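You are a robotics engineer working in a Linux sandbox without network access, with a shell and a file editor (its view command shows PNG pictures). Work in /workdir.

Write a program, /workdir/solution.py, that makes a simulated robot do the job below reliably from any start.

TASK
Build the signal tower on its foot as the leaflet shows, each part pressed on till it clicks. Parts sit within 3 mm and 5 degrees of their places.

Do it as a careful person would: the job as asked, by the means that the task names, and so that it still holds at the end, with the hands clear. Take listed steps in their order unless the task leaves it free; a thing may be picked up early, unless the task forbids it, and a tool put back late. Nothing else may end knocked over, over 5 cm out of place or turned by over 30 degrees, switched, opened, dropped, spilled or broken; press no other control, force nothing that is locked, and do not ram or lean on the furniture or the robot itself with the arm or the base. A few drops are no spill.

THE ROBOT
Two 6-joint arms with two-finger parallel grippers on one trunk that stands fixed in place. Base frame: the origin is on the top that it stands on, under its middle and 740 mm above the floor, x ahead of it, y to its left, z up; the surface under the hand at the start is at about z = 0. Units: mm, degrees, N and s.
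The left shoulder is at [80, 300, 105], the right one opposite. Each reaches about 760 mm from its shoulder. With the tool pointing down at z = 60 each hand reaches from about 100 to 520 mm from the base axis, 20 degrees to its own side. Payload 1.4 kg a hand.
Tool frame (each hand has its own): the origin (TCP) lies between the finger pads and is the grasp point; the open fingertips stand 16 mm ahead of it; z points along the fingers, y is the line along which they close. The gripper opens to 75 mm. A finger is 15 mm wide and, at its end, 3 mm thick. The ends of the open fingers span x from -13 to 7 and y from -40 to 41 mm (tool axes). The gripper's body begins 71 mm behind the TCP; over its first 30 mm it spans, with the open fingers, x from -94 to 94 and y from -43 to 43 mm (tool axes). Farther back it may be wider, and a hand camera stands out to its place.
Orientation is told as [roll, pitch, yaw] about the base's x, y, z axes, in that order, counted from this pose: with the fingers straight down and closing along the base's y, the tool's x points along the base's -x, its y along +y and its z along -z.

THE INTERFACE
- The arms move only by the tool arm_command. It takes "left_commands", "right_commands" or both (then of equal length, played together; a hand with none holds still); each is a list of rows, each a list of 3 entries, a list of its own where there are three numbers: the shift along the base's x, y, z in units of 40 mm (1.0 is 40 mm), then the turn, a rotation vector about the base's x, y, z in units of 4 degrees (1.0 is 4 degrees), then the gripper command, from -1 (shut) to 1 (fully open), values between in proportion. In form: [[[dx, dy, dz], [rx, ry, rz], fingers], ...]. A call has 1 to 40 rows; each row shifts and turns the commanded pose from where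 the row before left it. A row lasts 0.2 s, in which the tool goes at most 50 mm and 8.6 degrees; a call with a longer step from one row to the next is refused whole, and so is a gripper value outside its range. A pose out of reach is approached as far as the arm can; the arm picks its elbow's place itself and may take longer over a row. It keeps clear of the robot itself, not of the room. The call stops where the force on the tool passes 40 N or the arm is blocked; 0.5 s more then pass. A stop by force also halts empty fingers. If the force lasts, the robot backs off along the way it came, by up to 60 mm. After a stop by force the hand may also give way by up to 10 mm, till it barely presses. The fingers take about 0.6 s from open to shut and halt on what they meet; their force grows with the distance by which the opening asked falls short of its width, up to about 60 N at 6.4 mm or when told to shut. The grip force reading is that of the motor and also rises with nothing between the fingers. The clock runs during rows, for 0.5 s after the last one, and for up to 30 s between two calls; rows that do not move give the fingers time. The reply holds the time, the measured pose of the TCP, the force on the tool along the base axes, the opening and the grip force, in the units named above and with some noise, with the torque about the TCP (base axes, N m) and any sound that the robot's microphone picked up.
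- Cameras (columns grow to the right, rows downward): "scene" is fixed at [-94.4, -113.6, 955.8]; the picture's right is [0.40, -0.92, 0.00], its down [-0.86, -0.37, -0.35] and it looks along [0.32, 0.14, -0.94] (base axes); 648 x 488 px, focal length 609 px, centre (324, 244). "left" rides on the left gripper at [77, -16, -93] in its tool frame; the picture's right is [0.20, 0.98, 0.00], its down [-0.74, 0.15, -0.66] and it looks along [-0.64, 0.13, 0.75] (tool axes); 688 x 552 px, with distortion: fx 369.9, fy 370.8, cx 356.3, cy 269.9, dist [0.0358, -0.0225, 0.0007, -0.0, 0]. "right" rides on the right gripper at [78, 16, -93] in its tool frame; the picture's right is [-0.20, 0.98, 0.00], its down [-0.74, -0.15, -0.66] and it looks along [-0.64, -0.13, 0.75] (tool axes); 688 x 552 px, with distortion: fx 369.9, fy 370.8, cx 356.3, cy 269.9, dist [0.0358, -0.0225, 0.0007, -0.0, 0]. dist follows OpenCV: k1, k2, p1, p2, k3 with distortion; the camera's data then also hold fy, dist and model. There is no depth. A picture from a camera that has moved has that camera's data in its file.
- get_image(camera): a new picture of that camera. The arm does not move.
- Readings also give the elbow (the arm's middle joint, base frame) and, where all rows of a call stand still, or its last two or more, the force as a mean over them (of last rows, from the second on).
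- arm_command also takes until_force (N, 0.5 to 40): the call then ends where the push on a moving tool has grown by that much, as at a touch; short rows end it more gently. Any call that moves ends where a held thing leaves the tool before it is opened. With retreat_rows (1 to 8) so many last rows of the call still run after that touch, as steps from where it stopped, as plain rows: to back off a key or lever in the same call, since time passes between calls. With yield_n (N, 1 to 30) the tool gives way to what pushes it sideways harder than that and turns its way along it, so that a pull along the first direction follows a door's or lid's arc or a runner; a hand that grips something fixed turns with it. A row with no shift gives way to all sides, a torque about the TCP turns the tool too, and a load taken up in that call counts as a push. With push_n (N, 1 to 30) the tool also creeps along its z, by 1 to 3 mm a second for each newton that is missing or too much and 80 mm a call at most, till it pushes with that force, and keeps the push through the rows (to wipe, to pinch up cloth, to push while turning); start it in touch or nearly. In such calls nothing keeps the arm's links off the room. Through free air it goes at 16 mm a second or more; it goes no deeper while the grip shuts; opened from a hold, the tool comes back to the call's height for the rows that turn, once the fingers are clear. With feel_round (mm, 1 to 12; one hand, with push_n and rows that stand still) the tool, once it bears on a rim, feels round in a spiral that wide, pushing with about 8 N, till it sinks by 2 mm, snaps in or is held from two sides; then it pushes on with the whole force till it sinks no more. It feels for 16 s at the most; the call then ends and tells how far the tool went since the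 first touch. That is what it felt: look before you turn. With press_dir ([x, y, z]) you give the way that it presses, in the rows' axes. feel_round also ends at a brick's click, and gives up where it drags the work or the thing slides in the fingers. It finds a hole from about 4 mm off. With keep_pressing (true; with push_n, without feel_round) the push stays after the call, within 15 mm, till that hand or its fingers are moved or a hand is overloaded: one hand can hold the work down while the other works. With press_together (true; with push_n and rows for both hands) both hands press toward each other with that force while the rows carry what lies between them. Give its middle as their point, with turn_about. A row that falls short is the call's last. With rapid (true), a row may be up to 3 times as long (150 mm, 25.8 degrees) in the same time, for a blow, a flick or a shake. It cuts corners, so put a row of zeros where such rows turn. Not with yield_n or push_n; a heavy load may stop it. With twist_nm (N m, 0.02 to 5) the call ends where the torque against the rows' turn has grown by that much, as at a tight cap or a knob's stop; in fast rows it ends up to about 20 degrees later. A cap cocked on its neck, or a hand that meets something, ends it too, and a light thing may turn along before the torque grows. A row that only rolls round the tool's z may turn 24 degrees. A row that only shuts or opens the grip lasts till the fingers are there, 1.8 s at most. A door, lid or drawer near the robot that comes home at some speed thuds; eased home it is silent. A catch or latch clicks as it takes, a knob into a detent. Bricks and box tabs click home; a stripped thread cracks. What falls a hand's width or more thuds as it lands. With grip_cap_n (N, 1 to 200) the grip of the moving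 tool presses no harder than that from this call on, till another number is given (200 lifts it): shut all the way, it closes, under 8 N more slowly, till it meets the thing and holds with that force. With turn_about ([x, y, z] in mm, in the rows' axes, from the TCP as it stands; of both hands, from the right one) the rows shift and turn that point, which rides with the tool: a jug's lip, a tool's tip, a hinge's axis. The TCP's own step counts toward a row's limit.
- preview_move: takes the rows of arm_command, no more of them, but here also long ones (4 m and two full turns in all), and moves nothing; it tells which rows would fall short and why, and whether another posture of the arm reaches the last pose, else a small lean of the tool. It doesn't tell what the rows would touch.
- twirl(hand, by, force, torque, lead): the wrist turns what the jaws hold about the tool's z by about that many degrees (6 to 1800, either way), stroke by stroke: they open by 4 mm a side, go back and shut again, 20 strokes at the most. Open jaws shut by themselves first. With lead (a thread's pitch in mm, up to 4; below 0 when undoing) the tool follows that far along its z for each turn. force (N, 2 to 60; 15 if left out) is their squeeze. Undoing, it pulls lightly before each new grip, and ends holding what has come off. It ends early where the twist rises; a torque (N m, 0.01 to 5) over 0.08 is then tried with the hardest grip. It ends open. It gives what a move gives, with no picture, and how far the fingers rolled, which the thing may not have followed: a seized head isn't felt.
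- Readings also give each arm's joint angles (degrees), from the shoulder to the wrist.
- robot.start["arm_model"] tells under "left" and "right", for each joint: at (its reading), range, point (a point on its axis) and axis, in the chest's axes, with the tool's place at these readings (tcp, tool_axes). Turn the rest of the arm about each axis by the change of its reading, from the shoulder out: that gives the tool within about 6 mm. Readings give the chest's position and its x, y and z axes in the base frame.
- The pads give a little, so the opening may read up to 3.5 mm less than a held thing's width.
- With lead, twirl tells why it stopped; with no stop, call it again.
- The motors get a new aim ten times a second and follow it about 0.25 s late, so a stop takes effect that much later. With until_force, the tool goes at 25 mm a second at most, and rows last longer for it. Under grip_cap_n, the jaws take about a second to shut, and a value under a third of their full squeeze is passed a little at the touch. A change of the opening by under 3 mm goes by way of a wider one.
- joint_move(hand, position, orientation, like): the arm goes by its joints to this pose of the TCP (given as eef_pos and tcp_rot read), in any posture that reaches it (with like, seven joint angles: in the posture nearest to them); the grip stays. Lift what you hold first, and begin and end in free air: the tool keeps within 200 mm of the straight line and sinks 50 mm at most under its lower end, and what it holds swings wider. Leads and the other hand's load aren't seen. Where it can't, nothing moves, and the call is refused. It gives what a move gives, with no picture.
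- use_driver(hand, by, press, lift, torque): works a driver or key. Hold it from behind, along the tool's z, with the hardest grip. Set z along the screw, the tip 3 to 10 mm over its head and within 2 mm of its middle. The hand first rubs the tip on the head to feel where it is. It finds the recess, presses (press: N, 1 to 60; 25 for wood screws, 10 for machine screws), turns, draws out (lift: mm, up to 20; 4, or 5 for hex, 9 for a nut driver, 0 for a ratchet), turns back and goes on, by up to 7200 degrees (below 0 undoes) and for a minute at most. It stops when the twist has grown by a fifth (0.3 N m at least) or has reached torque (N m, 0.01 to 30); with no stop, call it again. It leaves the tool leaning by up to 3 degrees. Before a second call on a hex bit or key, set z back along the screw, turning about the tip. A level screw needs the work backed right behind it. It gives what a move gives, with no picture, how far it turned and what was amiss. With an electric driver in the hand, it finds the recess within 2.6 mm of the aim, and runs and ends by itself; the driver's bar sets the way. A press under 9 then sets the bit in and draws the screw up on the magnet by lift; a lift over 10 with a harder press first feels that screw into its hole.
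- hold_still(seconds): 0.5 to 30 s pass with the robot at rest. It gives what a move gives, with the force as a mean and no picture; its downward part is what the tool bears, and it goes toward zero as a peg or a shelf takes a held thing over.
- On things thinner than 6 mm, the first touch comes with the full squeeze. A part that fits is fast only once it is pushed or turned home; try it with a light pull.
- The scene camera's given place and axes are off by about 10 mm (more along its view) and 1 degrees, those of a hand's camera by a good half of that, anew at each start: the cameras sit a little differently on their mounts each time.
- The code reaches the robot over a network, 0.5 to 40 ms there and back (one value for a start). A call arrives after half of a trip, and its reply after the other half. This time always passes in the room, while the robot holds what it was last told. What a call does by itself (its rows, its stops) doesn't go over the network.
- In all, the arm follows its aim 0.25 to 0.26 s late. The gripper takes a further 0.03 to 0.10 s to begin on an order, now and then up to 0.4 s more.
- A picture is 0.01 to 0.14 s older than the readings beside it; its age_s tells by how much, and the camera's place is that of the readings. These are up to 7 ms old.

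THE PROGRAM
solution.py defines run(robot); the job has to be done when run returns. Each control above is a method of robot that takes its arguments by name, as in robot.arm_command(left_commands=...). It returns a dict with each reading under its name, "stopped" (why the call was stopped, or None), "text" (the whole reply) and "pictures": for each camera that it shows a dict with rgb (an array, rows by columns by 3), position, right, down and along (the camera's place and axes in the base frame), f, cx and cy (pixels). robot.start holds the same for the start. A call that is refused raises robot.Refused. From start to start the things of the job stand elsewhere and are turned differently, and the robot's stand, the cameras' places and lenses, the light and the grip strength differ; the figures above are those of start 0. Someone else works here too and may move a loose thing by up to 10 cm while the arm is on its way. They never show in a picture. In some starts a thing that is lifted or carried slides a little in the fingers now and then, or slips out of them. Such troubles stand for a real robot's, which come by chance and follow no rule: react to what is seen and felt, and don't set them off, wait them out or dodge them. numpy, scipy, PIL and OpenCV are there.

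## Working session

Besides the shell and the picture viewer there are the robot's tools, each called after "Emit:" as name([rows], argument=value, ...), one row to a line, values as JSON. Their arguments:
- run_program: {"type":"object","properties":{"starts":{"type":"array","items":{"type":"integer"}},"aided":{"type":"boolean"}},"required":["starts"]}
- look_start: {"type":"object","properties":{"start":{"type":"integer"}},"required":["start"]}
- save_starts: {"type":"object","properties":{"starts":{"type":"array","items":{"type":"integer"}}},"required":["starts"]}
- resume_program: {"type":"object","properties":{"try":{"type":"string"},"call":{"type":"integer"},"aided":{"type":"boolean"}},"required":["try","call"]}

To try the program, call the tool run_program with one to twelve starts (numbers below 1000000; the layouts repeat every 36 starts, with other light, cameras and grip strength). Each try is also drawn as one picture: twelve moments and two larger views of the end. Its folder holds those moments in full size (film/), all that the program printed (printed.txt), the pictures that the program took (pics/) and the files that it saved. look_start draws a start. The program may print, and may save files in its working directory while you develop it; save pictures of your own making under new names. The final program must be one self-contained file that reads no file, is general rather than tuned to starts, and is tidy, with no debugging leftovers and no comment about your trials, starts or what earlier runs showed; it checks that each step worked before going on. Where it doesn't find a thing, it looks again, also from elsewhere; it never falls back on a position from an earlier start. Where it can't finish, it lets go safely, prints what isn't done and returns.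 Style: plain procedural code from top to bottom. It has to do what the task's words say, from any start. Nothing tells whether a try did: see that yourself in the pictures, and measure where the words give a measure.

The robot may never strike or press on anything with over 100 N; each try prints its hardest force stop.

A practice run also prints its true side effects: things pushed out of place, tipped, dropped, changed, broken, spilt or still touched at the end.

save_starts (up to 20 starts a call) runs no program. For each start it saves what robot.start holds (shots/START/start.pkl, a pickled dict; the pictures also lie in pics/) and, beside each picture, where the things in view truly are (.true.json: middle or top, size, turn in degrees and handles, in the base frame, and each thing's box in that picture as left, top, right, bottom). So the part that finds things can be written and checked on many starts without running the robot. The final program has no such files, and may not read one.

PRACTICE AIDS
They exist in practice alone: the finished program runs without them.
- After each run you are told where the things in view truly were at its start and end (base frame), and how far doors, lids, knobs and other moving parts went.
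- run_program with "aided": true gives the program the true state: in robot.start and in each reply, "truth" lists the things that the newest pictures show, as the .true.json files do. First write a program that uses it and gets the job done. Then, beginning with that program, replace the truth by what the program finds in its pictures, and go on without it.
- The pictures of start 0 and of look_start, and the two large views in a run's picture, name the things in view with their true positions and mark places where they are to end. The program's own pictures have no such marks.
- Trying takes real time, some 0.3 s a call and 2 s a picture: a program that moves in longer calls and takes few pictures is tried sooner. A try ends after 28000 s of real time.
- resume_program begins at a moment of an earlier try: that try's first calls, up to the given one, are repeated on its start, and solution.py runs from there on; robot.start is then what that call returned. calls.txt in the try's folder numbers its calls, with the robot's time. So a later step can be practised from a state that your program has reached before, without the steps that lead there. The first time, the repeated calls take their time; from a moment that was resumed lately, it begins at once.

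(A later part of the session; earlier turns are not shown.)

Emit:
run_program(starts=[253,254,257,258,259,260,262,265,269,279,280,281])

```text
start 253: the program ran to its end; ended at 422 s after 419 calls; force stops 0; side effects: none; picture: runs/053_start253/film.png
truly, at the start (base frame, mm): black terminal base middle [217.0, 301.0, 15.0], turned 153.0 degrees; green lamp unit middle [173.0, -179.0, 19.0], turned 8.0 degrees; green lens middle [344.0, 182.0, 19.0], turned -38.0 degrees; yellow lamp unit middle [169.0, 36.0, 19.0], turned -56.0 degrees; yellow lens middle [392.0, -154.0, 19.0], turned -39.0 degrees; red lamp unit middle [307.0, -113.0, 19.0], turned 62.0 degrees; red lens middle [274.0, 72.0, 19.0], turned 35.0 degrees; grey buzzer middle [437.0, -256.0, 14.0], turned -50.0 degrees; white top cap middle [85.0, 126.0, 9.0], turned -93.0 degrees; orange finger pin middle [320.0, 405.0, 24.0], turned -90.0 degrees; orange finger pin middle [320.0, 445.0, 24.0], turned -90.0 degrees; orange finger pin middle [320.0, 485.0, 24.0], turned -90.0 degrees; brass air fitting middle [225.0, 462.0, 20.0], turned -90.0 degrees; orange finger pin middle [320.0, 525.0, 24.0], turned -90.0 degrees; brass air fitting middle [225.0, 508.0, 20.0], turned -90.0 degrees; leaflet middle [554.0, 26.0, 133.0], turned -88.0 degrees
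truly, at the end (base frame, mm): black terminal base middle [280.0, -30.0, 41.0], turned 53.0 degrees; green lamp unit middle [280.0, -30.0, 69.0], turned 59.0 degrees; green lens middle [280.0, -30.0, 81.0], turned -68.0 degrees; yellow lamp unit middle [280.0, -30.0, 113.0], turned -77.0 degrees; yellow lens middle [280.0, -30.0, 125.0], turned -14.0 degrees; red lamp unit middle [280.0, -30.0, 158.0], turned 2.0 degrees; red lens middle [280.0, -30.0, 169.0], turned 57.0 degrees; grey buzzer middle [280.0, -30.0, 196.0], turned -5.0 degrees; white top cap middle [280.0, -30.0, 213.0], turned -25.0 degrees; brass air fitting middle [225.0, 508.0, 20.0], turned -90.0 degrees; orange finger pin middle [320.0, 525.0, 24.0], turned -90.0 degrees; leaflet middle [549.0, 670.0, 133.0], turned -90.0 degrees; leaflet middle [554.0, 26.0, 133.0], turned -88.0 degrees
[252] heard: snap, pop
the tower is built, and every joint has clicked
END built 9 snaps 10 pops 1 calls 419 pics 145 real 1040 cpu 74

start 254: the program ran to its end; ended at 467 s after 458 calls; force stops 0; side effects: none; picture: runs/053_start254/film.png
truly, at the start (base frame, mm): black terminal base middle [123.0, 161.0, 15.0], turned -147.0 degrees; green lens middle [340.0, 26.0, 19.0], turned -176.0 degrees; yellow lamp unit middle [115.0, -82.0, 19.0], turned -106.0 degrees; yellow lens middle [198.0, -213.0, 19.0], turned -122.0 degrees; red lamp unit middle [394.0, -81.0, 19.0], turned -146.0 degrees; red lens middle [351.0, -343.0, 19.0], turned 104.0 degrees; grey buzzer middle [322.0, -213.0, 14.0], turned -160.0 degrees; white top cap middle [350.0, 144.0, 9.0], turned -154.0 degrees; orange finger pin middle [320.0, 305.0, 24.0], turned -90.0 degrees; orange finger pin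 middle [320.0, 345.0, 24.0], turned -90.0 degrees; orange finger pin middle [320.0, 385.0, 24.0], turned -90.0 degrees; orange finger pin middle [320.0, 425.0, 24.0], turned -90.0 degrees; leaflet middle [579.0, -86.0, 133.0], turned -94.0 degrees; leaflet middle [549.0, 570.0, 133.0], turned -90.0 degrees
truly, at the end (base frame, mm): black terminal base middle [280.0, -130.0, 41.0], turned 122.0 degrees; green lamp unit middle [280.0, -130.0, 69.0], turned 60.0 degrees; green lens middle [280.0, -130.0, 81.0], turned -173.0 degrees; yellow lamp unit middle [280.0, -130.0, 113.0], turned 169.0 degrees; yellow lens middle [280.0, -130.0, 125.0], turned -159.0 degrees; red lamp unit middle [280.0, -130.0, 158.0], turned -120.0 degrees; red lens middle [280.0, -130.0, 169.0], turned 151.0 degrees; grey buzzer middle [280.0, -130.0, 196.0], turned 143.0 degrees; white top cap middle [280.0, -130.0, 213.0], turned -173.0 degrees; brass air fitting middle [225.0, 362.0, 20.0], turned -90.0 degrees; brass air fitting middle [225.0, 408.0, 20.0], turned -90.0 degrees; orange finger pin middle [320.0, 385.0, 24.0], turned -90.0 degrees; orange finger pin middle [320.0, 345.0, 24.0], turned -90.0 degrees; orange finger pin middle [320.0, 425.0, 24.0], turned -90.0 degrees; orange finger pin middle [320.0, 305.0, 24.0], turned -90.0 degrees; leaflet middle [549.0, 570.0, 133.0], turned -90.0 degrees
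the red lamp is not where it was
[337] heard: snap, pop
the tower is built, and every joint has clicked
END built 9 snaps 10 pops 1 calls 458 pics 175 real 1122 cpu 86

start 257: the program ran to its end; ended at 417 s after 366 calls; force stops 0; side effects: none; picture: runs/053_start257/film.png
truly, at the start (base frame, mm): black terminal base middle [376.0, -176.0, 15.0], turned -172.0 degrees; green lamp unit middle [102.0, -157.0, 19.0], turned 6.0 degrees; green lens middle [258.0, 295.0, 19.0], turned 142.0 degrees; yellow lamp unit middle [227.0, 145.0, 19.0], turned 137.0 degrees; yellow lens middle [392.0, -90.0, 19.0], turned -20.0 degrees; red lamp unit middle [175.0, -20.0, 19.0], turned 148.0 degrees; red lens middle [179.0, -105.0, 19.0], turned -8.0 degrees; grey buzzer middle [234.0, -201.0, 14.0], turned -61.0 degrees; white top cap middle [420.0, 128.0, 9.0], turned -48.0 degrees; orange finger pin middle [320.0, 405.0, 24.0], turned -90.0 degrees; orange finger pin middle [320.0, 445.0, 24.0], turned -90.0 degrees; leaflet middle [587.0, -67.0, 133.0], turned -92.0 degrees; leaflet middle [549.0, 670.0, 133.0], turned -90.0 degrees
truly, at the end (base frame, mm): yellow lamp unit middle [280.0, -30.0, 113.0], turned 119.0 degrees; yellow lens middle [280.0, -30.0, 125.0], turned 15.0 degrees; red lamp unit middle [280.0, -30.0, 158.0], turned 148.0 degrees; red lens middle [280.0, -30.0, 169.0], turned -118.0 degrees; grey buzzer middle [280.0, -30.0, 196.0], turned 7.0 degrees; white top cap middle [280.0, -30.0, 213.0], turned -78.0 degrees; orange finger pin middle [320.0, 405.0, 24.0], turned -90.0 degrees; orange finger pin middle [320.0, 445.0, 24.0], turned -90.0 degrees; leaflet middle [587.0, -67.0, 133.0], turned -92.0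 degrees; leaflet middle [549.0, 670.0, 133.0], turned -90.0 degrees
the red lens is not where it was
the red lens has been moved
the tower is built, and every joint has clicked
END built 9 snaps 9 pops 0 calls 366 pics 118 real 1015 cpu 79

start 258: the program ran to its end; ended at 414 s after 414 calls; force stops 0; side effects: none; picture: runs/053_start258/film.png
truly, at the start (base frame, mm): black terminal base middle [367.0, 41.0, 15.0], turned 36.0 degrees; green lamp unit middle [313.0, -193.0, 19.0], turned -72.0 degrees; green lens middle [246.0, 60.0, 19.0], turned 9.0 degrees; yellow lamp unit middle [315.0, 161.0, 19.0], turned 117.0 degrees; yellow lens middle [239.0, -276.0, 19.0], turned 159.0 degrees; red lamp unit middle [390.0, -64.0, 19.0], turned 102.0 degrees; red lens middle [146.0, -176.0, 19.0], turned 25.0 degrees; grey buzzer middle [433.0, -329.0, 14.0], turned 9.0 degrees; white top cap middle [179.0, 181.0, 9.0], turned 164.0 degrees; orange finger pin middle [320.0, 355.0, 24.0], turned -90.0 degrees; orange finger pin middle [320.0, 395.0, 24.0], turned -90.0 degrees; orange finger pin middle [320.0, 435.0, 24.0], turned -90.0 degrees; leaflet middle [585.0, -92.0, 133.0], turned -91.0 degrees; leaflet middle [549.0, 620.0, 133.0], turned -90.0 degrees
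truly, at the end (base frame, mm): black terminal base middle [280.0, -80.0, 41.0], turned -21.0 degrees; green lamp unit middle [280.0, -80.0, 69.0], turned -53.0 degrees; green lens middle [280.0, -80.0, 81.0], turned -9.0 degrees; yellow lamp unit middle [280.0, -80.0, 113.0], turned 86.0 degrees; yellow lens middle [280.0, -80.0, 125.0], turned -117.0 degrees; red lamp unit middle [280.0, -80.0, 158.0], turned 170.0 degrees; red lens middle [280.0, -80.0, 169.0], turned 59.0 degrees; grey buzzer middle [280.0, -80.0, 196.0], turned 57.0 degrees; white top cap middle [280.0, -80.0, 213.0], turned 119.0 degrees; brass air fitting middle [225.0, 412.0, 20.0], turned -90.0 degrees; orange finger pin middle [320.0, 355.0, 24.0], turned -90.0 degrees; orange finger pin middle [320.0, 395.0, 24.0], turned -90.0 degrees; leaflet middle [585.0, -92.0, 133.0], turned -91.0 degrees; leaflet middle [549.0, 620.0, 133.0], turned -90.0 degrees
the black base is not where it was
the grey buzzer has been moved
the tower is built, and every joint has clicked
END built 9 snaps 9 pops 0 calls 414 pics 142 real 1010 cpu 75

start 259: the program ran to its end; ended at 464 s after 432 calls; force stops 0; side effects: none; picture: runs/053_start259/film.png
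truly, at the start (base frame, mm): black terminal base middle [182.0, -24.0, 15.0], turned 170.0 degrees; green lamp unit middle [179.0, -210.0, 19.0], turned -167.0 degrees; green lens middle [7.0, 102.0, 19.0], turned -110.0 degrees; yellow lamp unit middle [388.0, 259.0, 19.0], turned -105.0 degrees; yellow lens middle [436.0, 160.0, 19.0], turned -133.0 degrees; red lamp unit middle [256.0, 84.0, 19.0], turned 141.0 degrees; red lens middle [98.0, -111.0, 19.0], turned -124.0 degrees; grey buzzer middle [289.0, -166.0, 14.0], turned 104.0 degrees; white top cap middle [273.0, 233.0, 9.0], turned -174.0 degrees; orange finger pin middle [320.0, 405.0, 24.0], turned -90.0 degrees; orange finger pin middle [320.0, 445.0, 24.0], turned -90.0 degrees; leaflet middle [481.0, -120.0, 133.0], turned -97.0 degrees; brass air fitting middle [225.0, 508.0, 20.0], turned -90.0 degrees; leaflet middle [549.0, 670.0, 133.0], turned -90.0 degrees
truly, at the end (base frame, mm): black terminal base middle [280.0, -30.0, 41.0], turned -175.0 degrees; green lamp unit middle [280.0, -30.0, 69.0], turned -108.0 degrees; green lens middle [280.0, -30.0, 81.0], turned -92.0 degrees; yellow lamp unit middle [280.0, -30.0, 113.0], turned -154.0 degrees; yellow lens middle [280.0, -30.0, 125.0], turned -124.0 degrees; red lamp unit middle [280.0, -30.0, 158.0], turned 134.0 degrees; red lens middle [280.0, -30.0, 169.0], turned -54.0 degrees; grey buzzer middle [280.0, -30.0, 196.0], turned 124.0 degrees; white top cap middle [280.0, -30.0, 213.0], turned 117.0 degrees; orange finger pin middle [320.0, 405.0, 24.0], turned -90.0 degrees; orange finger pin middle [320.0, 445.0, 24.0], turned -90.0 degrees; brass air fitting middle [225.0, 462.0, 20.0], turned -90.0 degrees; leaflet middle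 [481.0, -120.0, 133.0], turned -97.0 degrees; leaflet middle [549.0, 670.0, 133.0], turned -90.0 degrees
[233] heard: snap, pop
[396] heard: pop
[417] heard: pop
the tower is built, and every joint has clicked
END built 9 snaps 12 pops 3 calls 432 pics 143 real 1059 cpu 79

start 260: the program ran to its end; ended at 411 s after 402 calls; force stops 0; side effects: none; picture: runs/053_start260/film.png
truly, at the start (base frame, mm): black terminal base middle [222.0, -343.0, 15.0], turned 71.0 degrees; green lamp unit middle [312.0, -338.0, 19.0], turned -49.0 degrees; green lens middle [361.0, -233.0, 19.0], turned 45.0 degrees; yellow lamp unit middle [324.0, 144.0, 19.0], turned 11.0 degrees; yellow lens middle [234.0, -22.0, 19.0], turned -116.0 degrees; red lamp unit middle [391.0, -141.0, 19.0], turned -128.0 degrees; red lens middle [135.0, -125.0, 19.0], turned 106.0 degrees; grey buzzer middle [245.0, -253.0, 14.0], turned 178.0 degrees; white top cap middle [379.0, 14.0, 9.0], turned -39.0 degrees; orange finger pin middle [320.0, 305.0, 24.0], turned -90.0 degrees; orange finger pin middle [320.0, 345.0, 24.0], turned -90.0 degrees; orange finger pin middle [320.0, 385.0, 24.0], turned -90.0 degrees; orange finger pin middle [320.0, 425.0, 24.0], turned -90.0 degrees; leaflet middle [581.0, -104.0, 133.0], turned -93.0 degrees; leaflet middle [549.0, 570.0, 133.0], turned -90.0 degrees
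truly, at the end (base frame, mm): black terminal base middle [280.0, -130.0, 41.0], turned -109.0 degrees; green lamp unit middle [280.0, -130.0, 69.0], turned 2.0 degrees; green lens middle [280.0, -130.0, 81.0], turned 51.0 degrees; yellow lamp unit middle [280.0, -130.0, 113.0], turned -20.0 degrees; yellow lens middle [280.0, -130.0, 125.0], turned -118.0 degrees; red lamp unit middle [280.0, -130.0, 158.0], turned -57.0 degrees; red lens middle [280.0, -130.0, 169.0], turned 108.0 degrees; grey buzzer middle [280.0, -130.0, 196.0], turned 155.0 degrees; white top cap middle [280.0, -130.0, 213.0], turned -31.0 degrees; brass air fitting middle [225.0, 362.0, 20.0], turned -90.0 degrees; brass air fitting middle [225.0, 408.0, 20.0], turned -90.0 degrees; orange finger pin middle [320.0, 385.0, 24.0], turned -90.0 degrees; orange finger pin middle [320.0, 345.0, 24.0], turned -90.0 degrees; orange finger pin middle [320.0, 305.0, 24.0], turned -90.0 degrees; leaflet middle [549.0, 570.0, 133.0], turned -90.0 degrees; leaflet middle [581.0, -104.0, 133.0], turned -93.0 degrees
the black base is not where it was
[165] heard: snap, pop
the tower is built, and every joint has clicked
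END built 9 snaps 10 pops 1 calls 402 pics 143 real 985 cpu 71

start 262: the program ran to its end; ended at 386 s after 397 calls; force stops 0; side effects: none; picture: runs/053_start262/film.png
truly, at the start (base frame, mm): black terminal base middle [237.0, -36.0, 15.0], turned -105.0 degrees; green lamp unit middle [135.0, -150.0, 19.0], turned 10.0 degrees; green lens middle [315.0, 173.0, 19.0], turned 61.0 degrees; yellow lamp unit middle [227.0, 50.0, 19.0], turned -130.0 degrees; yellow lens middle [369.0, -74.0, 19.0], turned -46.0 degrees; red lamp unit middle [170.0, 173.0, 19.0], turned -146.0 degrees; red lens middle [340.0, -226.0, 19.0], turned -14.0 degrees; grey buzzer middle [204.0, -260.0, 14.0], turned -27.0 degrees; white top cap middle [350.0, 70.0, 9.0], turned 30.0 degrees; orange finger pin middle [320.0, 305.0, 24.0], turned -90.0 degrees; orange finger pin middle [320.0, 345.0, 24.0], turned -90.0 degrees; orange finger pin middle [320.0, 385.0, 24.0], turned -90.0 degrees; orange finger pin middle [320.0, 425.0, 24.0], turned -90.0 degrees; leaflet middle [562.0, -196.0, 133.0], turned -82.0 degrees; brass air fitting middle [225.0, 408.0, 20.0], turned -90.0 degrees; leaflet middle [549.0, 570.0, 133.0], turned -90.0 degrees
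truly, at the end (base frame, mm): black terminal base middle [280.0, -130.0, 41.0], turned -139.0 degrees; green lamp unit middle [280.0, -130.0, 69.0], turned 30.0 degrees; green lens middle [280.0, -130.0, 81.0], turned 24.0 degrees; yellow lamp unit middle [280.0, -130.0, 113.0], turned -157.0 degrees; yellow lens middle [280.0, -130.0, 125.0], turned -51.0 degrees; red lamp unit middle [280.0, -130.0, 158.0], turned 128.0 degrees; red lens middle [280.0, -130.0, 169.0], turned -67.0 degrees; grey buzzer middle [280.0, -130.0, 196.0], turned 25.0 degrees; white top cap middle [280.0, -130.0, 213.0], turned 15.0 degrees; brass air fitting middle [225.0, 362.0, 20.0], turned -90.0 degrees; brass air fitting middle [225.0, 408.0, 20.0], turned -90.0 degrees; orange finger pin middle [320.0, 385.0, 24.0], turned -90.0 degrees; orange finger pin middle [320.0, 345.0, 24.0], turned -90.0 degrees; orange finger pin middle [320.0, 305.0, 24.0], turned -90.0 degrees; leaflet middle [562.0, -196.0, 133.0], turned -82.0 degrees; leaflet middle [549.0, 570.0, 133.0], turned -90.0 degrees
the yellow lens is not where it was
the tower is built, and every joint has clicked
END built 9 snaps 9 pops 0 calls 397 pics 142 real 954 cpu 69

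start 265: the program ran to its end; ended at 402 s after 423 calls; force stops 0; side effects: none; picture: runs/053_start265/film.png
truly, at the start (base frame, mm): black terminal base middle [380.0, -162.0, 15.0], turned 114.0 degrees; green lamp unit middle [213.0, -334.0, 19.0], turned 91.0 degrees; green lens middle [232.0, 68.0, 19.0], turned -49.0 degrees; yellow lamp unit middle [372.0, 275.0, 19.0], turned -113.0 degrees; yellow lens middle [116.0, 35.0, 19.0], turned -42.0 degrees; red lamp unit middle [408.0, 16.0, 19.0], turned -172.0 degrees; red lens middle [235.0, -151.0, 19.0], turned 59.0 degrees; grey buzzer middle [290.0, -235.0, 14.0], turned 124.0 degrees; white top cap middle [131.0, 123.0, 9.0], turned 54.0 degrees; orange finger pin middle [320.0, 405.0, 24.0], turned -90.0 degrees; orange finger pin middle [320.0, 445.0, 24.0], turned -90.0 degrees; leaflet middle [563.0, -11.0, 133.0], turned -90.0 degrees; leaflet middle [549.0, 670.0, 133.0], turned -90.0 degrees
truly, at the end (base frame, mm): black terminal base middle [280.0, -30.0, 41.0], turned 142.0 degrees; green lamp unit middle [280.0, -30.0, 69.0], turned -163.0 degrees; green lens middle [280.0, -30.0, 81.0], turned -50.0 degrees; yellow lamp unit middle [280.0, -30.0, 113.0], turned -170.0 degrees; yellow lens middle [280.0, -30.0, 125.0], turned 56.0 degrees; red lamp unit middle [280.0, -30.0, 158.0], turned 170.0 degrees; red lens middle [280.0, -30.0, 169.0], turned 100.0 degrees; grey buzzer middle [280.0, -30.0, 196.0], turned 172.0 degrees; white top cap middle [280.0, -30.0, 213.0], turned 9.0 degrees; orange finger pin middle [320.0, 405.0, 24.0], turned -90.0 degrees; leaflet middle [563.0, -11.0, 133.0], turned -90.0 degrees
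the yellow lamp has been moved
the tower is built, and every joint has clicked
END built 9 snaps 9 pops 0 calls 423 pics 147 real 980 cpu 69

start 269: the program ran to its end; ended at 396 s after 388 calls; force stops 0; side effects: none; picture: runs/053_start269/film.png
truly, at the start (base frame, mm): black terminal base middle [137.0, -4.0, 15.0], turned 34.0 degrees; green lamp unit middle [210.0, -141.0, 19.0], turned -92.0 degrees; green lens middle [138.0, 137.0, 19.0], turned -54.0 degrees; yellow lamp unit middle [418.0, 241.0, 19.0], turned -117.0 degrees; yellow lens middle [285.0, -292.0, 19.0], turned 0.0 degrees; red lamp unit middle [292.0, 157.0, 19.0], turned -12.0 degrees; red lens middle [353.0, -166.0, 19.0], turned -53.0 degrees; grey buzzer middle [317.0, 79.0, 14.0], turned 14.0 degrees; white top cap middle [405.0, -9.0, 9.0], turned 33.0 degrees; orange finger pin middle [320.0, 405.0, 24.0], turned -90.0 degrees; orange finger pin middle [320.0, 445.0, 24.0], turned -90.0 degrees; brass air fitting middle [225.0, 462.0, 20.0], turned -90.0 degrees; orange finger pin middle [320.0, 525.0, 24.0], turned -90.0 degrees; brass air fitting middle [225.0, 508.0, 20.0], turned -90.0 degrees; leaflet middle [584.0, 7.0, 133.0], turned -92.0 degrees; leaflet middle [549.0, 670.0, 133.0], turned -90.0 degrees
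truly, at the end (base frame, mm): black terminal base middle [280.0, -30.0, 41.0], turned 39.0 degrees; green lamp unit middle [280.0, -30.0, 69.0], turned -58.0 degrees; green lens middle [280.0, -30.0, 81.0], turned -112.0 degrees; yellow lamp unit middle [280.0, -30.0, 113.0], turned -160.0 degrees; yellow lens middle [280.0, -30.0, 125.0], turned 80.0 degrees; red lamp unit middle [280.0, -30.0, 158.0], turned -36.0 degrees; red lens middle [280.0, -30.0, 169.0], turned -26.0 degrees; grey buzzer middle [280.0, -30.0, 196.0], turned 28.0 degrees; white top cap middle [280.0, -30.0, 213.0], turned 65.0 degrees; orange finger pin middle [320.0, 405.0, 24.0], turned -90.0 degrees; orange finger pin middle [320.0, 445.0, 24.0], turned -90.0 degrees; brass air fitting middle [225.0, 462.0, 20.0], turned -90.0 degrees; leaflet middle [549.0, 670.0, 133.0], turned -90.0 degrees; leaflet middle [584.0, 7.0, 133.0], turned -92.0 degrees
[24] stopped in row 5 (right hand): the held thing left the tool; the commanded pose is now the measured one
the black base slipped out of the fingers
the tower is built, and every joint has clicked
END built 9 snaps 9 pops 0 calls 388 pics 140 real 976 cpu 75

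start 279: the program ran to its end; ended at 398 s after 370 calls; force stops 0; side effects: none; picture: runs/053_start279/film.png
truly, at the start (base frame, mm): black terminal base middle [221.0, 67.0, 15.0], turned -152.0 degrees; green lamp unit middle [374.0, -271.0, 19.0], turned -101.0 degrees; green lens middle [455.0, 257.0, 19.0], turned 60.0 degrees; yellow lamp unit middle [264.0, 172.0, 19.0], turned -44.0 degrees; yellow lens middle [161.0, 184.0, 19.0], turned 25.0 degrees; red lamp unit middle [433.0, -27.0, 19.0], turned 83.0 degrees; red lens middle [261.0, -191.0, 19.0], turned -12.0 degrees; grey buzzer middle [96.0, -140.0, 14.0], turned 163.0 degrees; white top cap middle [195.0, -91.0, 9.0], turned 123.0 degrees; orange finger pin middle [320.0, 405.0, 24.0], turned -90.0 degrees; orange finger pin middle [320.0, 445.0, 24.0], turned -90.0 degrees; leaflet middle [592.0, -35.0, 133.0], turned -91.0 degrees; leaflet middle [549.0, 670.0, 133.0], turned -90.0 degrees
truly, at the end (base frame, mm): black terminal base middle [280.0, -30.0, 41.0], turned -167.0 degrees; green lamp unit middle [280.0, -30.0, 69.0], turned -54.0 degrees; green lens middle [280.0, -30.0, 81.0], turned 11.0 degrees; yellow lamp unit middle [280.0, -30.0, 113.0], turned -82.0 degrees; yellow lens middle [280.0, -30.0, 125.0], turned -62.0 degrees; red lamp unit middle [280.0, -30.0, 158.0], turned 84.0 degrees; red lens middle [280.0, -30.0, 169.0], turned 26.0 degrees; grey buzzer middle [280.0, -30.0, 196.0], turned -152.0 degrees; white top cap middle [280.0, -30.0, 213.0], turned 133.0 degrees; orange finger pin middle [320.0, 405.0, 24.0], turned -90.0 degrees; orange finger pin middle [320.0, 445.0, 24.0], turned -90.0 degrees; brass air fitting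 middle [225.0, 462.0, 20.0], turned -90.0 degrees; brass air fitting middle [225.0, 508.0, 20.0], turned -90.0 degrees; leaflet middle [592.0, -35.0, 133.0], turned -91.0 degrees; leaflet middle [549.0, 670.0, 133.0], turned -90.0 degrees
[341] heard: pop
[367] heard: pop
the tower is built, and every joint has clicked
END built 9 snaps 11 pops 2 calls 370 pics 130 real 977 cpu 72

start 280: the program ran to its end; ended at 447 s after 292 calls; force stops 0; side effects: none; picture: runs/053_start280/film.png
truly, at the start (base frame, mm): black terminal base middle [389.0, 22.0, 15.0], turned -80.0 degrees; green lamp unit middle [295.0, -275.0, 19.0], turned 57.0 degrees; green lens middle [326.0, 151.0, 19.0], turned 179.0 degrees; yellow lamp unit middle [285.0, 231.0, 19.0], turned 69.0 degrees; yellow lens middle [220.0, -43.0, 19.0], turned 73.0 degrees; red lamp unit middle [106.0, 12.0, 19.0], turned 19.0 degrees; red lens middle [385.0, -208.0, 19.0], turned 33.0 degrees; grey buzzer middle [127.0, -95.0, 14.0], turned 116.0 degrees; white top cap middle [252.0, 95.0, 9.0], turned -77.0 degrees; orange finger pin middle [320.0, 305.0, 24.0], turned -90.0 degrees; orange finger pin middle [320.0, 345.0, 24.0], turned -90.0 degrees; orange finger pin middle [320.0, 385.0, 24.0], turned -90.0 degrees; orange finger pin middle [320.0, 425.0, 24.0], turned -90.0 degrees; brass air fitting middle [225.0, 362.0, 20.0], turned -90.0 degrees; leaflet middle [549.0, 570.0, 133.0], turned -90.0 degrees; leaflet middle [575.0, -22.0, 133.0], turned -84.0 degrees
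truly, at the end (base frame, mm): black terminal base middle [334.0, 11.0, 15.0], turned -41.0 degrees; green lamp unit middle [232.0, -276.0, 19.0], turned 10.0 degrees; green lens middle [232.0, -276.0, 31.0], turned 96.0 degrees; yellow lamp unit middle [285.0, 231.0, 19.0], turned 69.0 degrees; yellow lens middle [220.0, -43.0, 19.0], turned 73.0 degrees; red lamp unit middle [106.0, 12.0, 19.0], turned 19.0 degrees; red lens middle [385.0, -208.0, 19.0], turned 33.0 degrees; grey buzzer middle [127.0, -95.0, 14.0], turned 116.0 degrees; white top cap middle [252.0, 95.0, 9.0], turned -77.0 degrees; brass air fitting middle [225.0, 362.0, 20.0], turned -90.0 degrees; brass air fitting middle [225.0, 408.0, 20.0], turned -90.0 degrees; orange finger pin middle [320.0, 385.0, 24.0], turned -90.0 degrees; orange finger pin middle [320.0, 345.0, 24.0], turned -90.0 degrees; orange finger pin middle [320.0, 425.0, 24.0], turned -90.0 degrees; orange finger pin middle [320.0, 305.0, 24.0], turned -90.0 degrees; leaflet middle [549.0, 570.0, 133.0], turned -90.0 degrees
[141] heard: pop
the green lens did not sit right
the top of the tower does not show
the top of the tower does not show
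[208] left hand out of reach, approached as far as the arm can: row 5 (row 5: joint 4 at its end (1 is at the shoulder); short by 8.0 mm and 0.0 degrees)
the top of the tower does not show
the top of the tower does not show
the top of the tower does not show
the top of the tower does not show
[218] left hand out of reach, approached as far as the arm can: row 5 (row 5: joint 4 at its end (1 is at the shoulder); short by 8.0 mm and 0.0 degrees)
the top of the tower does not show
[223] heard: pop
something holds the left hand back
the top of the tower does not show
the top of the tower does not show
the top of the tower does not show
the top of the tower does not show
the top of the tower does not show
the top of the tower does not show
the top of the tower does not show
the top of the tower does not show
the top of the tower does not show
the top of the tower does not show
the top of the tower does not show
the top of the tower does not show
the top of the tower does not show
the top of the tower does not show
the top of the tower does not show
the top of the tower does not show
the top of the tower does not show
not done: the green lens is not on the tower; the yellow lamp is not on the tower; the yellow lens is not on the tower; the red lamp is not on the tower; the red lens is not on the tower; the grey buzzer is not on the tower; the white cap is not on the tower; 2 of the joints did not click
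END built 2 snaps 2 pops 2 calls 292 pics 116 real 1153 cpu 169

start 281: the program ran to its end; ended at 400 s after 393 calls; force stops 0; side effects: none; picture: runs/053_start281/film.png
truly, at the start (base frame, mm): black terminal base middle [401.0, -77.0, 15.0], turned 64.0 degrees; green lamp unit middle [379.0, 48.0, 19.0], turned 96.0 degrees; green lens middle [178.0, -15.0, 19.0], turned -2.0 degrees; yellow lamp unit middle [414.0, 149.0, 19.0], turned -77.0 degrees; yellow lens middle [331.0, -223.0, 19.0], turned -170.0 degrees; red lamp unit middle [327.0, 222.0, 19.0], turned 171.0 degrees; red lens middle [255.0, -122.0, 19.0], turned 1.0 degrees; grey buzzer middle [249.0, -275.0, 14.0], turned 105.0 degrees; white top cap middle [338.0, 136.0, 9.0], turned 167.0 degrees; orange finger pin middle [320.0, 405.0, 24.0], turned -90.0 degrees; orange finger pin middle [320.0, 445.0, 24.0], turned -90.0 degrees; leaflet middle [573.0, -20.0, 133.0], turned -94.0 degrees; leaflet middle [549.0, 670.0, 133.0], turned -90.0 degrees
truly, at the end (base frame, mm): black terminal base middle [280.0, -30.0, 41.0], turned 82.0 degrees; green lamp unit middle [280.0, -30.0, 69.0], turned 79.0 degrees; green lens middle [280.0, -30.0, 81.0], turned -6.0 degrees; yellow lamp unit middle [280.0, -30.0, 113.0], turned -110.0 degrees; yellow lens middle [280.0, -30.0, 125.0], turned -133.0 degrees; red lamp unit middle [280.0, -30.0, 158.0], turned 146.0 degrees; red lens middle [280.0, -30.0, 169.0], turned -5.0 degrees; grey buzzer middle [280.0, -30.0, 196.0], turned 178.0 degrees; white top cap middle [280.0, -30.0, 213.0], turned 139.0 degrees; brass air fitting middle [225.0, 462.0, 20.0], turned -90.0 degrees; leaflet middle [573.0, -20.0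, 133.0], turned -94.0 degrees; leaflet middle [549.0, 670.0, 133.0], turned -90.0 degrees
[164] heard: snap, pop
the tower is built, and every joint has clicked
END built 9 snaps 10 pops 1 calls 393 pics 138 real 974 cpu 69
```

```bash
cd /workdir && diff -r src dev/src_v7 && echo same; W=170 dev/lg 053_start280 96 200 'PARK|pic' | cut -c1-150
```

```text
same
[96]    pic left
[96]   locate (4, 2.0) share 0.81 11.6 d [-0.1,0.1,0.1] tilt [0.1,0.1]
[96]   held [3.2,0.4,25.0] [-24.3,-0.4]
[96]   locate (4, 1.5) share 0.80 11.1 d [-0.7,-0.8,0.1] tilt [-0.0,-0.1]
[96]   tower err [-3.9,2.4,-2.0] bend [1.8,-1.7,-0.9] off [0.8,2.0,12.4] tilt [0.3,-0.1]
[97]    mv l 1 [-0.8,-2.0,-4.9] > [287.6,-123.6,97.0] [1.6,-23.4,-62.2] F [1.1,-1.2,1.3] g 48.4
[98]    mv l 1 [0.2,-0.2,-1.0] > [287.3,-123.7,95.9] [1.6,-23.4,-62.2] F [0.6,-1.8,0.7] g 48.4
[99]    pic left
[99]   locate (4, 2.0) share 0.83 11.8 d [-0.0,-0.1,-0.0] tilt [0.1,0.0]
[99]   held [3.2,0.3,25.0] [-24.3,-0.3]
[99]   locate (4, 1.5) share 0.79 10.7 d [-1.6,-0.9,-0.7] tilt [-0.0,-0.0]
[99]   tower err [-2.3,3.4,-1.3] bend [1.8,-1.7,-0.9] off [1.1,0.9,8.6] tilt [0.2,0.1]
[100]    mv l 1 [-1.1,-0.9,-1.1] > [286.8,-124.4,95.4] [1.6,-23.4,-62.3] F [1.0,-0.8,1.0] g 48.4
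[101]    mv l 1 [-0.4,-0.2,-0.4] > [286.8,-124.5,94.6] [1.6,-23.4,-62.4] F [1.0,-0.1,1.1] g 48.4
[102]    pic left
[102]   locate (4, 2.0) share 0.83 12.1 d [-0.0,0.1,0.0] tilt [-0.0,-0.1]
[102]   held [3.3,0.4,24.9] [-24.4,-0.4]
[102]   locate (4, 1.5) share 0.80 10.8 d [0.0,-0.0,0.2] tilt [0.0,-0.0]
[102]   tower err [-2.4,3.4,-1.5] bend [1.8,-1.7,-0.9] off [0.5,0.3,7.1] tilt [0.2,0.1]
[103]    mv l 3 [0.0,0.0,0.0] > [287.5,-125.1,95.1] [1.6,-23.4,-62.3] F [-1.8,3.6,-1.3] g 48.8
[104]    mv l 3 [0.0,0.0,0.0] > [287.6,-124.8,94.5] [1.5,-23.4,-62.3] F [-0.4,-1.1,1.0] g 52.6
[105]    mv l 3 [0.0,0.0,0.0] > [286.8,-125.3,94.2] [1.8,-23.4,-62.5] F [2.0,-2.3,1.6] g 65.7
[105] STEP built 3 snaps 2 pops 0
[105] FASTEN left
[105] SEE_TOP left 33
[106]    mv l 5 [1.2,-2.2,33.0] > [289.0,-128.0,127.8] [1.8,-23.7,-62.5] F [-2.0,4.9,-2.4] g 65.7
[107]    mv l 3 [0.0,0.0,0.0] > [289.0,-127.7,127.2] [1.8,-23.7,-62.4] F [1.1,-1.1,1.7] g 32.8
[108]    pic left
[108]   locate (12, 6.0) share 0.84 12.4 d [0.5,1.2,1.4] tilt [-0.3,0.6]
[108] PRESS left [288.0,-126.5,101.4]
[109]    mv l 1 [0.5,-0.3,-2.7] > [288.5,-127.5,125.7] [1.8,-23.6,-62.5] F [0.2,0.3,1.7] g 32.8
[110]    pic scene
[111]    mv l 3 [0.0,0.0,-4.7] > [289.0,-128.5,120.5] [1.8,-23.8,-62.5] F [2.5,-3.7,4.3] g 32.8
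[111] PUSH left 1 22 2
[112]    pic scene
[112]   sway [-0.25,0.28]
[113]    mv l 1 [-0.7,-0.7,-0.7] > [289.0,-128.1,119.5] [1.7,-23.5,-62.4] F [-3.1,5.4,-2.3] g 32.8
[114]    pic scene
[114]   sway [-0.13,0.32]
[115]    mv l 1 [-1.0,-0.3,-0.9] > [288.3,-128.4,119.5] [1.8,-23.6,-62.5] F [1.6,-2.2,4.9] g 32.8
[116]    pic scene
[116]   sway [-0.22,0.07]
[117]    mv l 1 [-0.2,-0.3,-0.7] > [288.3,-128.4,119.3] [1.8,-23.6,-62.5] F [0.4,0.4,2.9] g 32.8
[118]    pic scene
[118]   sway [-0.26,0.17]
[119]    mv l 1 [-0.4,-0.7,-0.7] > [288.0,-128.5,119.1] [1.7,-23.8,-62.5] F [1.8,-1.5,7.1] g 32.8
[120]    pic scene
[120]   sway [-0.08,0.25]
[121]    mv l 1 [-1.0,0.0,-0.9] > [287.8,-128.7,119.1] [1.7,-23.5,-62.5] F [0.9,0.0,4.3] g 32.8
[122]    pic scene
[122]   sway [-0.08,0.18]
[123]    mv l 1 [-0.8,0.1,-0.9] > [287.6,-129.0,118.7] [1.6,-23.4,-62.5] F [-2.0,6.2,2.5] g 32.8
[124]    pic scene
[124]   sway [0.03,0.16]
[125]    mv l 1 [-0.9,0.6,-1.0] > [287.9,-128.7,118.5] [1.6,-23.5,-62.5] F [1.8,-2.4,8.7] g 32.8
[126]    pic scene
[126]   sway [-0.01,0.29]
[127]    mv l 1 [-1.2,0.2,-1.0] > [287.7,-128.7,118.3] [1.4,-23.5,-62.5] F [-1.6,4.6,5.9] g 32.8
[128]    pic scene
[128]   sway [-0.18,0.36]
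[129]    mv l 1 [-1.0,-0.6,-0.8] > [287.4,-129.0,118.2] [1.4,-23.4,-62.6] F [-0.9,4.6,5.0] g 32.8
[130]    pic scene
[130]   sway [-0.06,0.16]
[131]    mv l 1 [-0.7,0.2,-0.9] > [287.3,-128.8,118.2] [1.4,-23.5,-62.5] F [1.5,-0.4,9.2] g 32.8
[132]    pic scene
[132]   sway [-0.23,0.21]
[133]    mv l 1 [-0.5,-0.6,-0.7] > [287.4,-128.9,118.0] [1.2,-23.3,-62.5] F [-2.3,4.7,6.3] g 32.8
[134]    pic scene
[134]   sway [-0.08,0.18]
[135]    mv l 1 [-0.7,0.1,-0.9] > [287.1,-128.9,118.0] [1.2,-23.4,-62.5] F [2.3,0.1,12.2] g 32.8
[136]    pic scene
[136]   sway [-0.16,0.25]
[137]    mv l 1 [-0.7,-0.3,-0.8] > [286.9,-128.9,117.7] [1.3,-23.6,-62.6] F [2.8,0.8,12.7] g 32.8
[138]    pic scene
[138]   sway [-0.23,0.18]
[139]    mv l 1 [-0.4,-0.5,-0.7] > [286.9,-128.9,117.5] [1.2,-23.4,-62.6] F [-1.0,6.2,9.4] g 32.8
[140]    pic scene
[140]   sway [-0.12,0.22]
[141]    mv l 1 [-0.8,-0.1,-0.9] > [288.6,-132.3,117.8] [1.2,-24.2,-62.6] F [0.0,4.3,9.5] g 32.9 heard: pop
[141] PRINT [141] heard: pop
[142]    pic scene
[142]   sway [3.15,1.14]
[143]    mv l 4 [-4.4,6.0,-2.8] > [287.5,-130.7,117.2] [1.2,-23.7,-62.7] F [3.0,0.6,15.6] g 32.9
[144]    pic scene
[144]   sway [2.38,0.55]
[145]    mv l 4 [-4.4,5.9,-2.7] > [286.2,-128.2,116.5] [1.1,-23.3,-62.7] F [2.8,-0.1,17.0] g 32.9
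[146]    pic scene
[146]   sway [0.05,-0.31]
[147]    mv l 1 [0.3,1.4,-1.0] > [286.4,-127.8,116.1] [1.1,-23.0,-62.6] F [0.8,2.6,15.4] g 32.9
[148]    pic scene
[148]   sway [0.19,-0.11]
[149]    mv l 2 [-0.5,1.6,-1.2] > [286.1,-127.9,116.0] [1.2,-22.9,-62.7] F [2.4,1.0,18.3] g 32.9
[150]    mv l 16 [19.9,-12.2,18.8] > [288.4,-128.8,119.7] [1.9,-23.8,-62.6] F [-1.8,3.6,-1.9] g 32.8
[151]    mv l 4 [0.0,0.0,12.0] > [288.3,-128.9,131.4] [1.9,-23.7,-62.6] F [-1.9,3.8,-1.4] g 32.8
[151] STEP built 3 snaps 2 pops 1
[151] FASTEN left
[151] SEE_TOP left 33
[152]    mv l 1 [-0.3,1.5,-4.2] > [287.7,-127.0,125.0] [1.9,-23.1,-62.5] F [2.1,-4.2,1.9] g 32.8
[153]    mv l 3 [0.0,0.0,0.0] > [287.7,-127.0,124.9] [1.9,-23.1,-62.5] F [1.6,-2.9,2.0] g 32.8
[154]    pic left
[154]   locate (12, 6.0) share 0.88 12.4 d [0.1,0.5,0.4] tilt [-0.1,0.8]
[154] PRESS left [287.8,-127.0,100.4]
[155]    mv l 1 [1.6,-1.7,-1.3] > [288.3,-127.4,124.7] [1.9,-23.2,-62.5] F [-0.9,3.3,-1.1] g 32.8
[156]    mv l 1 [0.7,-0.9,-0.8] > [289.0,-129.2,125.3] [1.9,-23.4,-62.5] F [-1.7,3.8,-2.0] g 32.8
[157]    mv l 1 [0.2,0.3,-1.2] > [289.1,-128.4,123.2] [1.9,-23.3,-62.5] F [1.6,-3.9,1.8] g 32.8
[158]    pic scene
[159]    mv l 2 [0.0,0.0,-3.1] > [289.2,-128.8,120.1] [1.9,-23.3,-62.5] F [2.5,-4.5,3.6] g 32.8
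[159] PUSH left 1 22 2
[160]    pic scene
[160]   sway [0.3,0.07]
[161]    mv l 2 [-1.3,1.9,-1.4] > [289.4,-128.3,119.8] [1.8,-23.4,-62.4] F [1.4,-3.4,2.4] g 32.8
[162]    pic scene
[162]   sway [0.17,0.24]
[163]    mv l 2 [-1.5,1.1,-1.2] > [288.7,-128.5,119.3] [1.9,-23.4,-62.5] F [1.6,-3.2,4.2] g 32.8
[164]    pic scene
[164]   sway [0.08,0.0]
[165]    mv l 1 [-0.7,1.0,-1.1] > [289.0,-128.3,119.1] [1.8,-23.1,-62.4] F [1.5,-1.6,5.7] g 32.8
[166]    pic scene
[166]   sway [0.11,0.19]
[167]    mv l 1 [-1.2,0.9,-1.1] > [289.0,-128.0,118.9] [1.7,-23.1,-62.4] F [-2.4,5.1,-0.3] g 32.8
[168]    pic scene
[168]   sway [0.12,-0.04]
[169]    mv l 1 [-0.6,1.3,-1.1] > [289.0,-128.0,118.7] [1.8,-23.2,-62.4] F [-1.2,3.8,1.8] g 32.8
[170]    pic scene
[170]   sway [0.04,-0.04]
[171]    mv l 1 [-0.5,0.9,-1.0] > [289.0,-128.1,118.7] [1.8,-23.2,-62.4] F [1.4,-2.6,7.8] g 32.8
[172]    pic scene
[172]   sway [-0.07,0.15]
[173]    mv l 1 [-0.7,0.2,-0.9] > [288.8,-128.2,118.5] [1.7,-23.1,-62.4] F [-2.0,2.8,3.1] g 32.8
[174]    pic scene
[174]   sway [-0.0,0.08]
[175]    mv l 1 [-0.7,0.6,-1.0] > [288.1,-128.5,118.2] [1.8,-23.0,-62.5] F [-2.0,4.7,5.3] g 32.8
[176]    pic scene
[176]   sway [0.14,0.03]
[177]    mv l 1 [-0.8,1.2,-1.2] > [288.8,-128.1,118.3] [1.6,-22.8,-62.4] F [1.3,-2.4,11.0] g 32.8
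[178]    pic scene
[178]   sway [0.18,0.07]
[179]    mv l 2 [-1.0,1.3,-1.2] > [287.6,-128.5,117.5] [1.7,-22.9,-62.6] F [-1.5,4.1,7.6] g 32.8
[180]    pic scene
[180]   sway [0.12,0.34]
[181]    mv l 2 [-1.6,0.7,-1.1] > [287.7,-128.3,117.3] [1.6,-22.9,-62.5] F [0.6,-0.6,11.3] g 32.8
[182]    pic scene
[182]   sway [0.06,0.21]
[183]    mv l 1 [-1.1,0.6,-1.1] > [287.8,-128.1,117.1] [1.4,-22.9,-62.4] F [-2.2,3.4,8.1] g 32.8
[184]    pic scene
[184]   sway [0.08,0.21]
[185]    mv l 1 [-1.2,0.7,-1.1] > [287.1,-128.5,116.9] [1.4,-22.9,-62.5] F [-1.2,3.1,11.4] g 32.8
[186]    pic scene
[186]   sway [0.01,0.13]
[187]    mv l 1 [-0.8,0.5,-1.0] > [287.0,-128.4,116.8] [1.4,-22.6,-62.6] F [-1.6,2.3,11.3] g 32.8
[188]    pic scene
[188]   sway [0.12,-0.06]
[189]    mv l 1 [-0.5,1.2,-1.1] > [286.9,-128.3,116.7] [1.4,-22.9,-62.5] F [0.5,-0.8,14.9] g 32.8
[190]    pic scene
[190]   sway [0.11,0.12]
[191]    mv l 1 [-1.0,1.0,-1.1] > [287.1,-128.0,116.3] [1.4,-22.5,-62.5] F [-0.3,1.5,13.7] g 32.8
[192]    pic scene
[192]   sway [0.15,0.09]
[193]    mv l 1 [-1.0,1.2,-1.1] > [286.8,-127.9,116.1] [1.4,-22.8,-62.6] F [0.2,-0.9,18.1] g 32.8
[194]    mv l 15 [16.2,-16.2,17.3] > [290.1,-129.7,119.6] [1.8,-23.6,-62.4] F [0.3,0.2,2.2] g 32.8
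[195]    mv l 4 [0.0,0.0,12.0] > [290.6,-130.2,131.3] [1.8,-23.9,-62.4] F [-1.8,2.5,-1.5] g 32.8
[195] STEP built 3 snaps 2 pops 1
[195] FASTEN left
[195] SEE_TOP left 33
[196]    mv l 1 [-2.7,2.9,-4.1] > [287.4,-126.2,125.1] [1.8,-23.3,-62.5] F [2.6,-4.0,1.8] g 32.8
[197]    mv l 3 [0.0,0.0,0.0] > [287.3,-126.2,125.0] [1.8,-23.2,-62.5] F [1.9,-4.4,1.6] g 32.8
[198]    pic left
[198]   locate (12, 6.0) share 0.83 12.4 d [-0.0,0.5,0.3] tilt [-0.3,0.7]
[199]    mv l 3 [0.0,0.0,0.0] > [287.7,-126.1,125.9] [1.7,-23.6,-62.4] F [1.4,-3.4,0.0] g 75.0
[200]    mv l 1 [-1.5,2.7,0.0] > [286.1,-123.3,125.3] [1.7,-23.4,-62.4] F [1.6,-4.7,0.8] g 75.0
[200] GRASP left green lens [287.7,-127.5,63.3] 19.2
```

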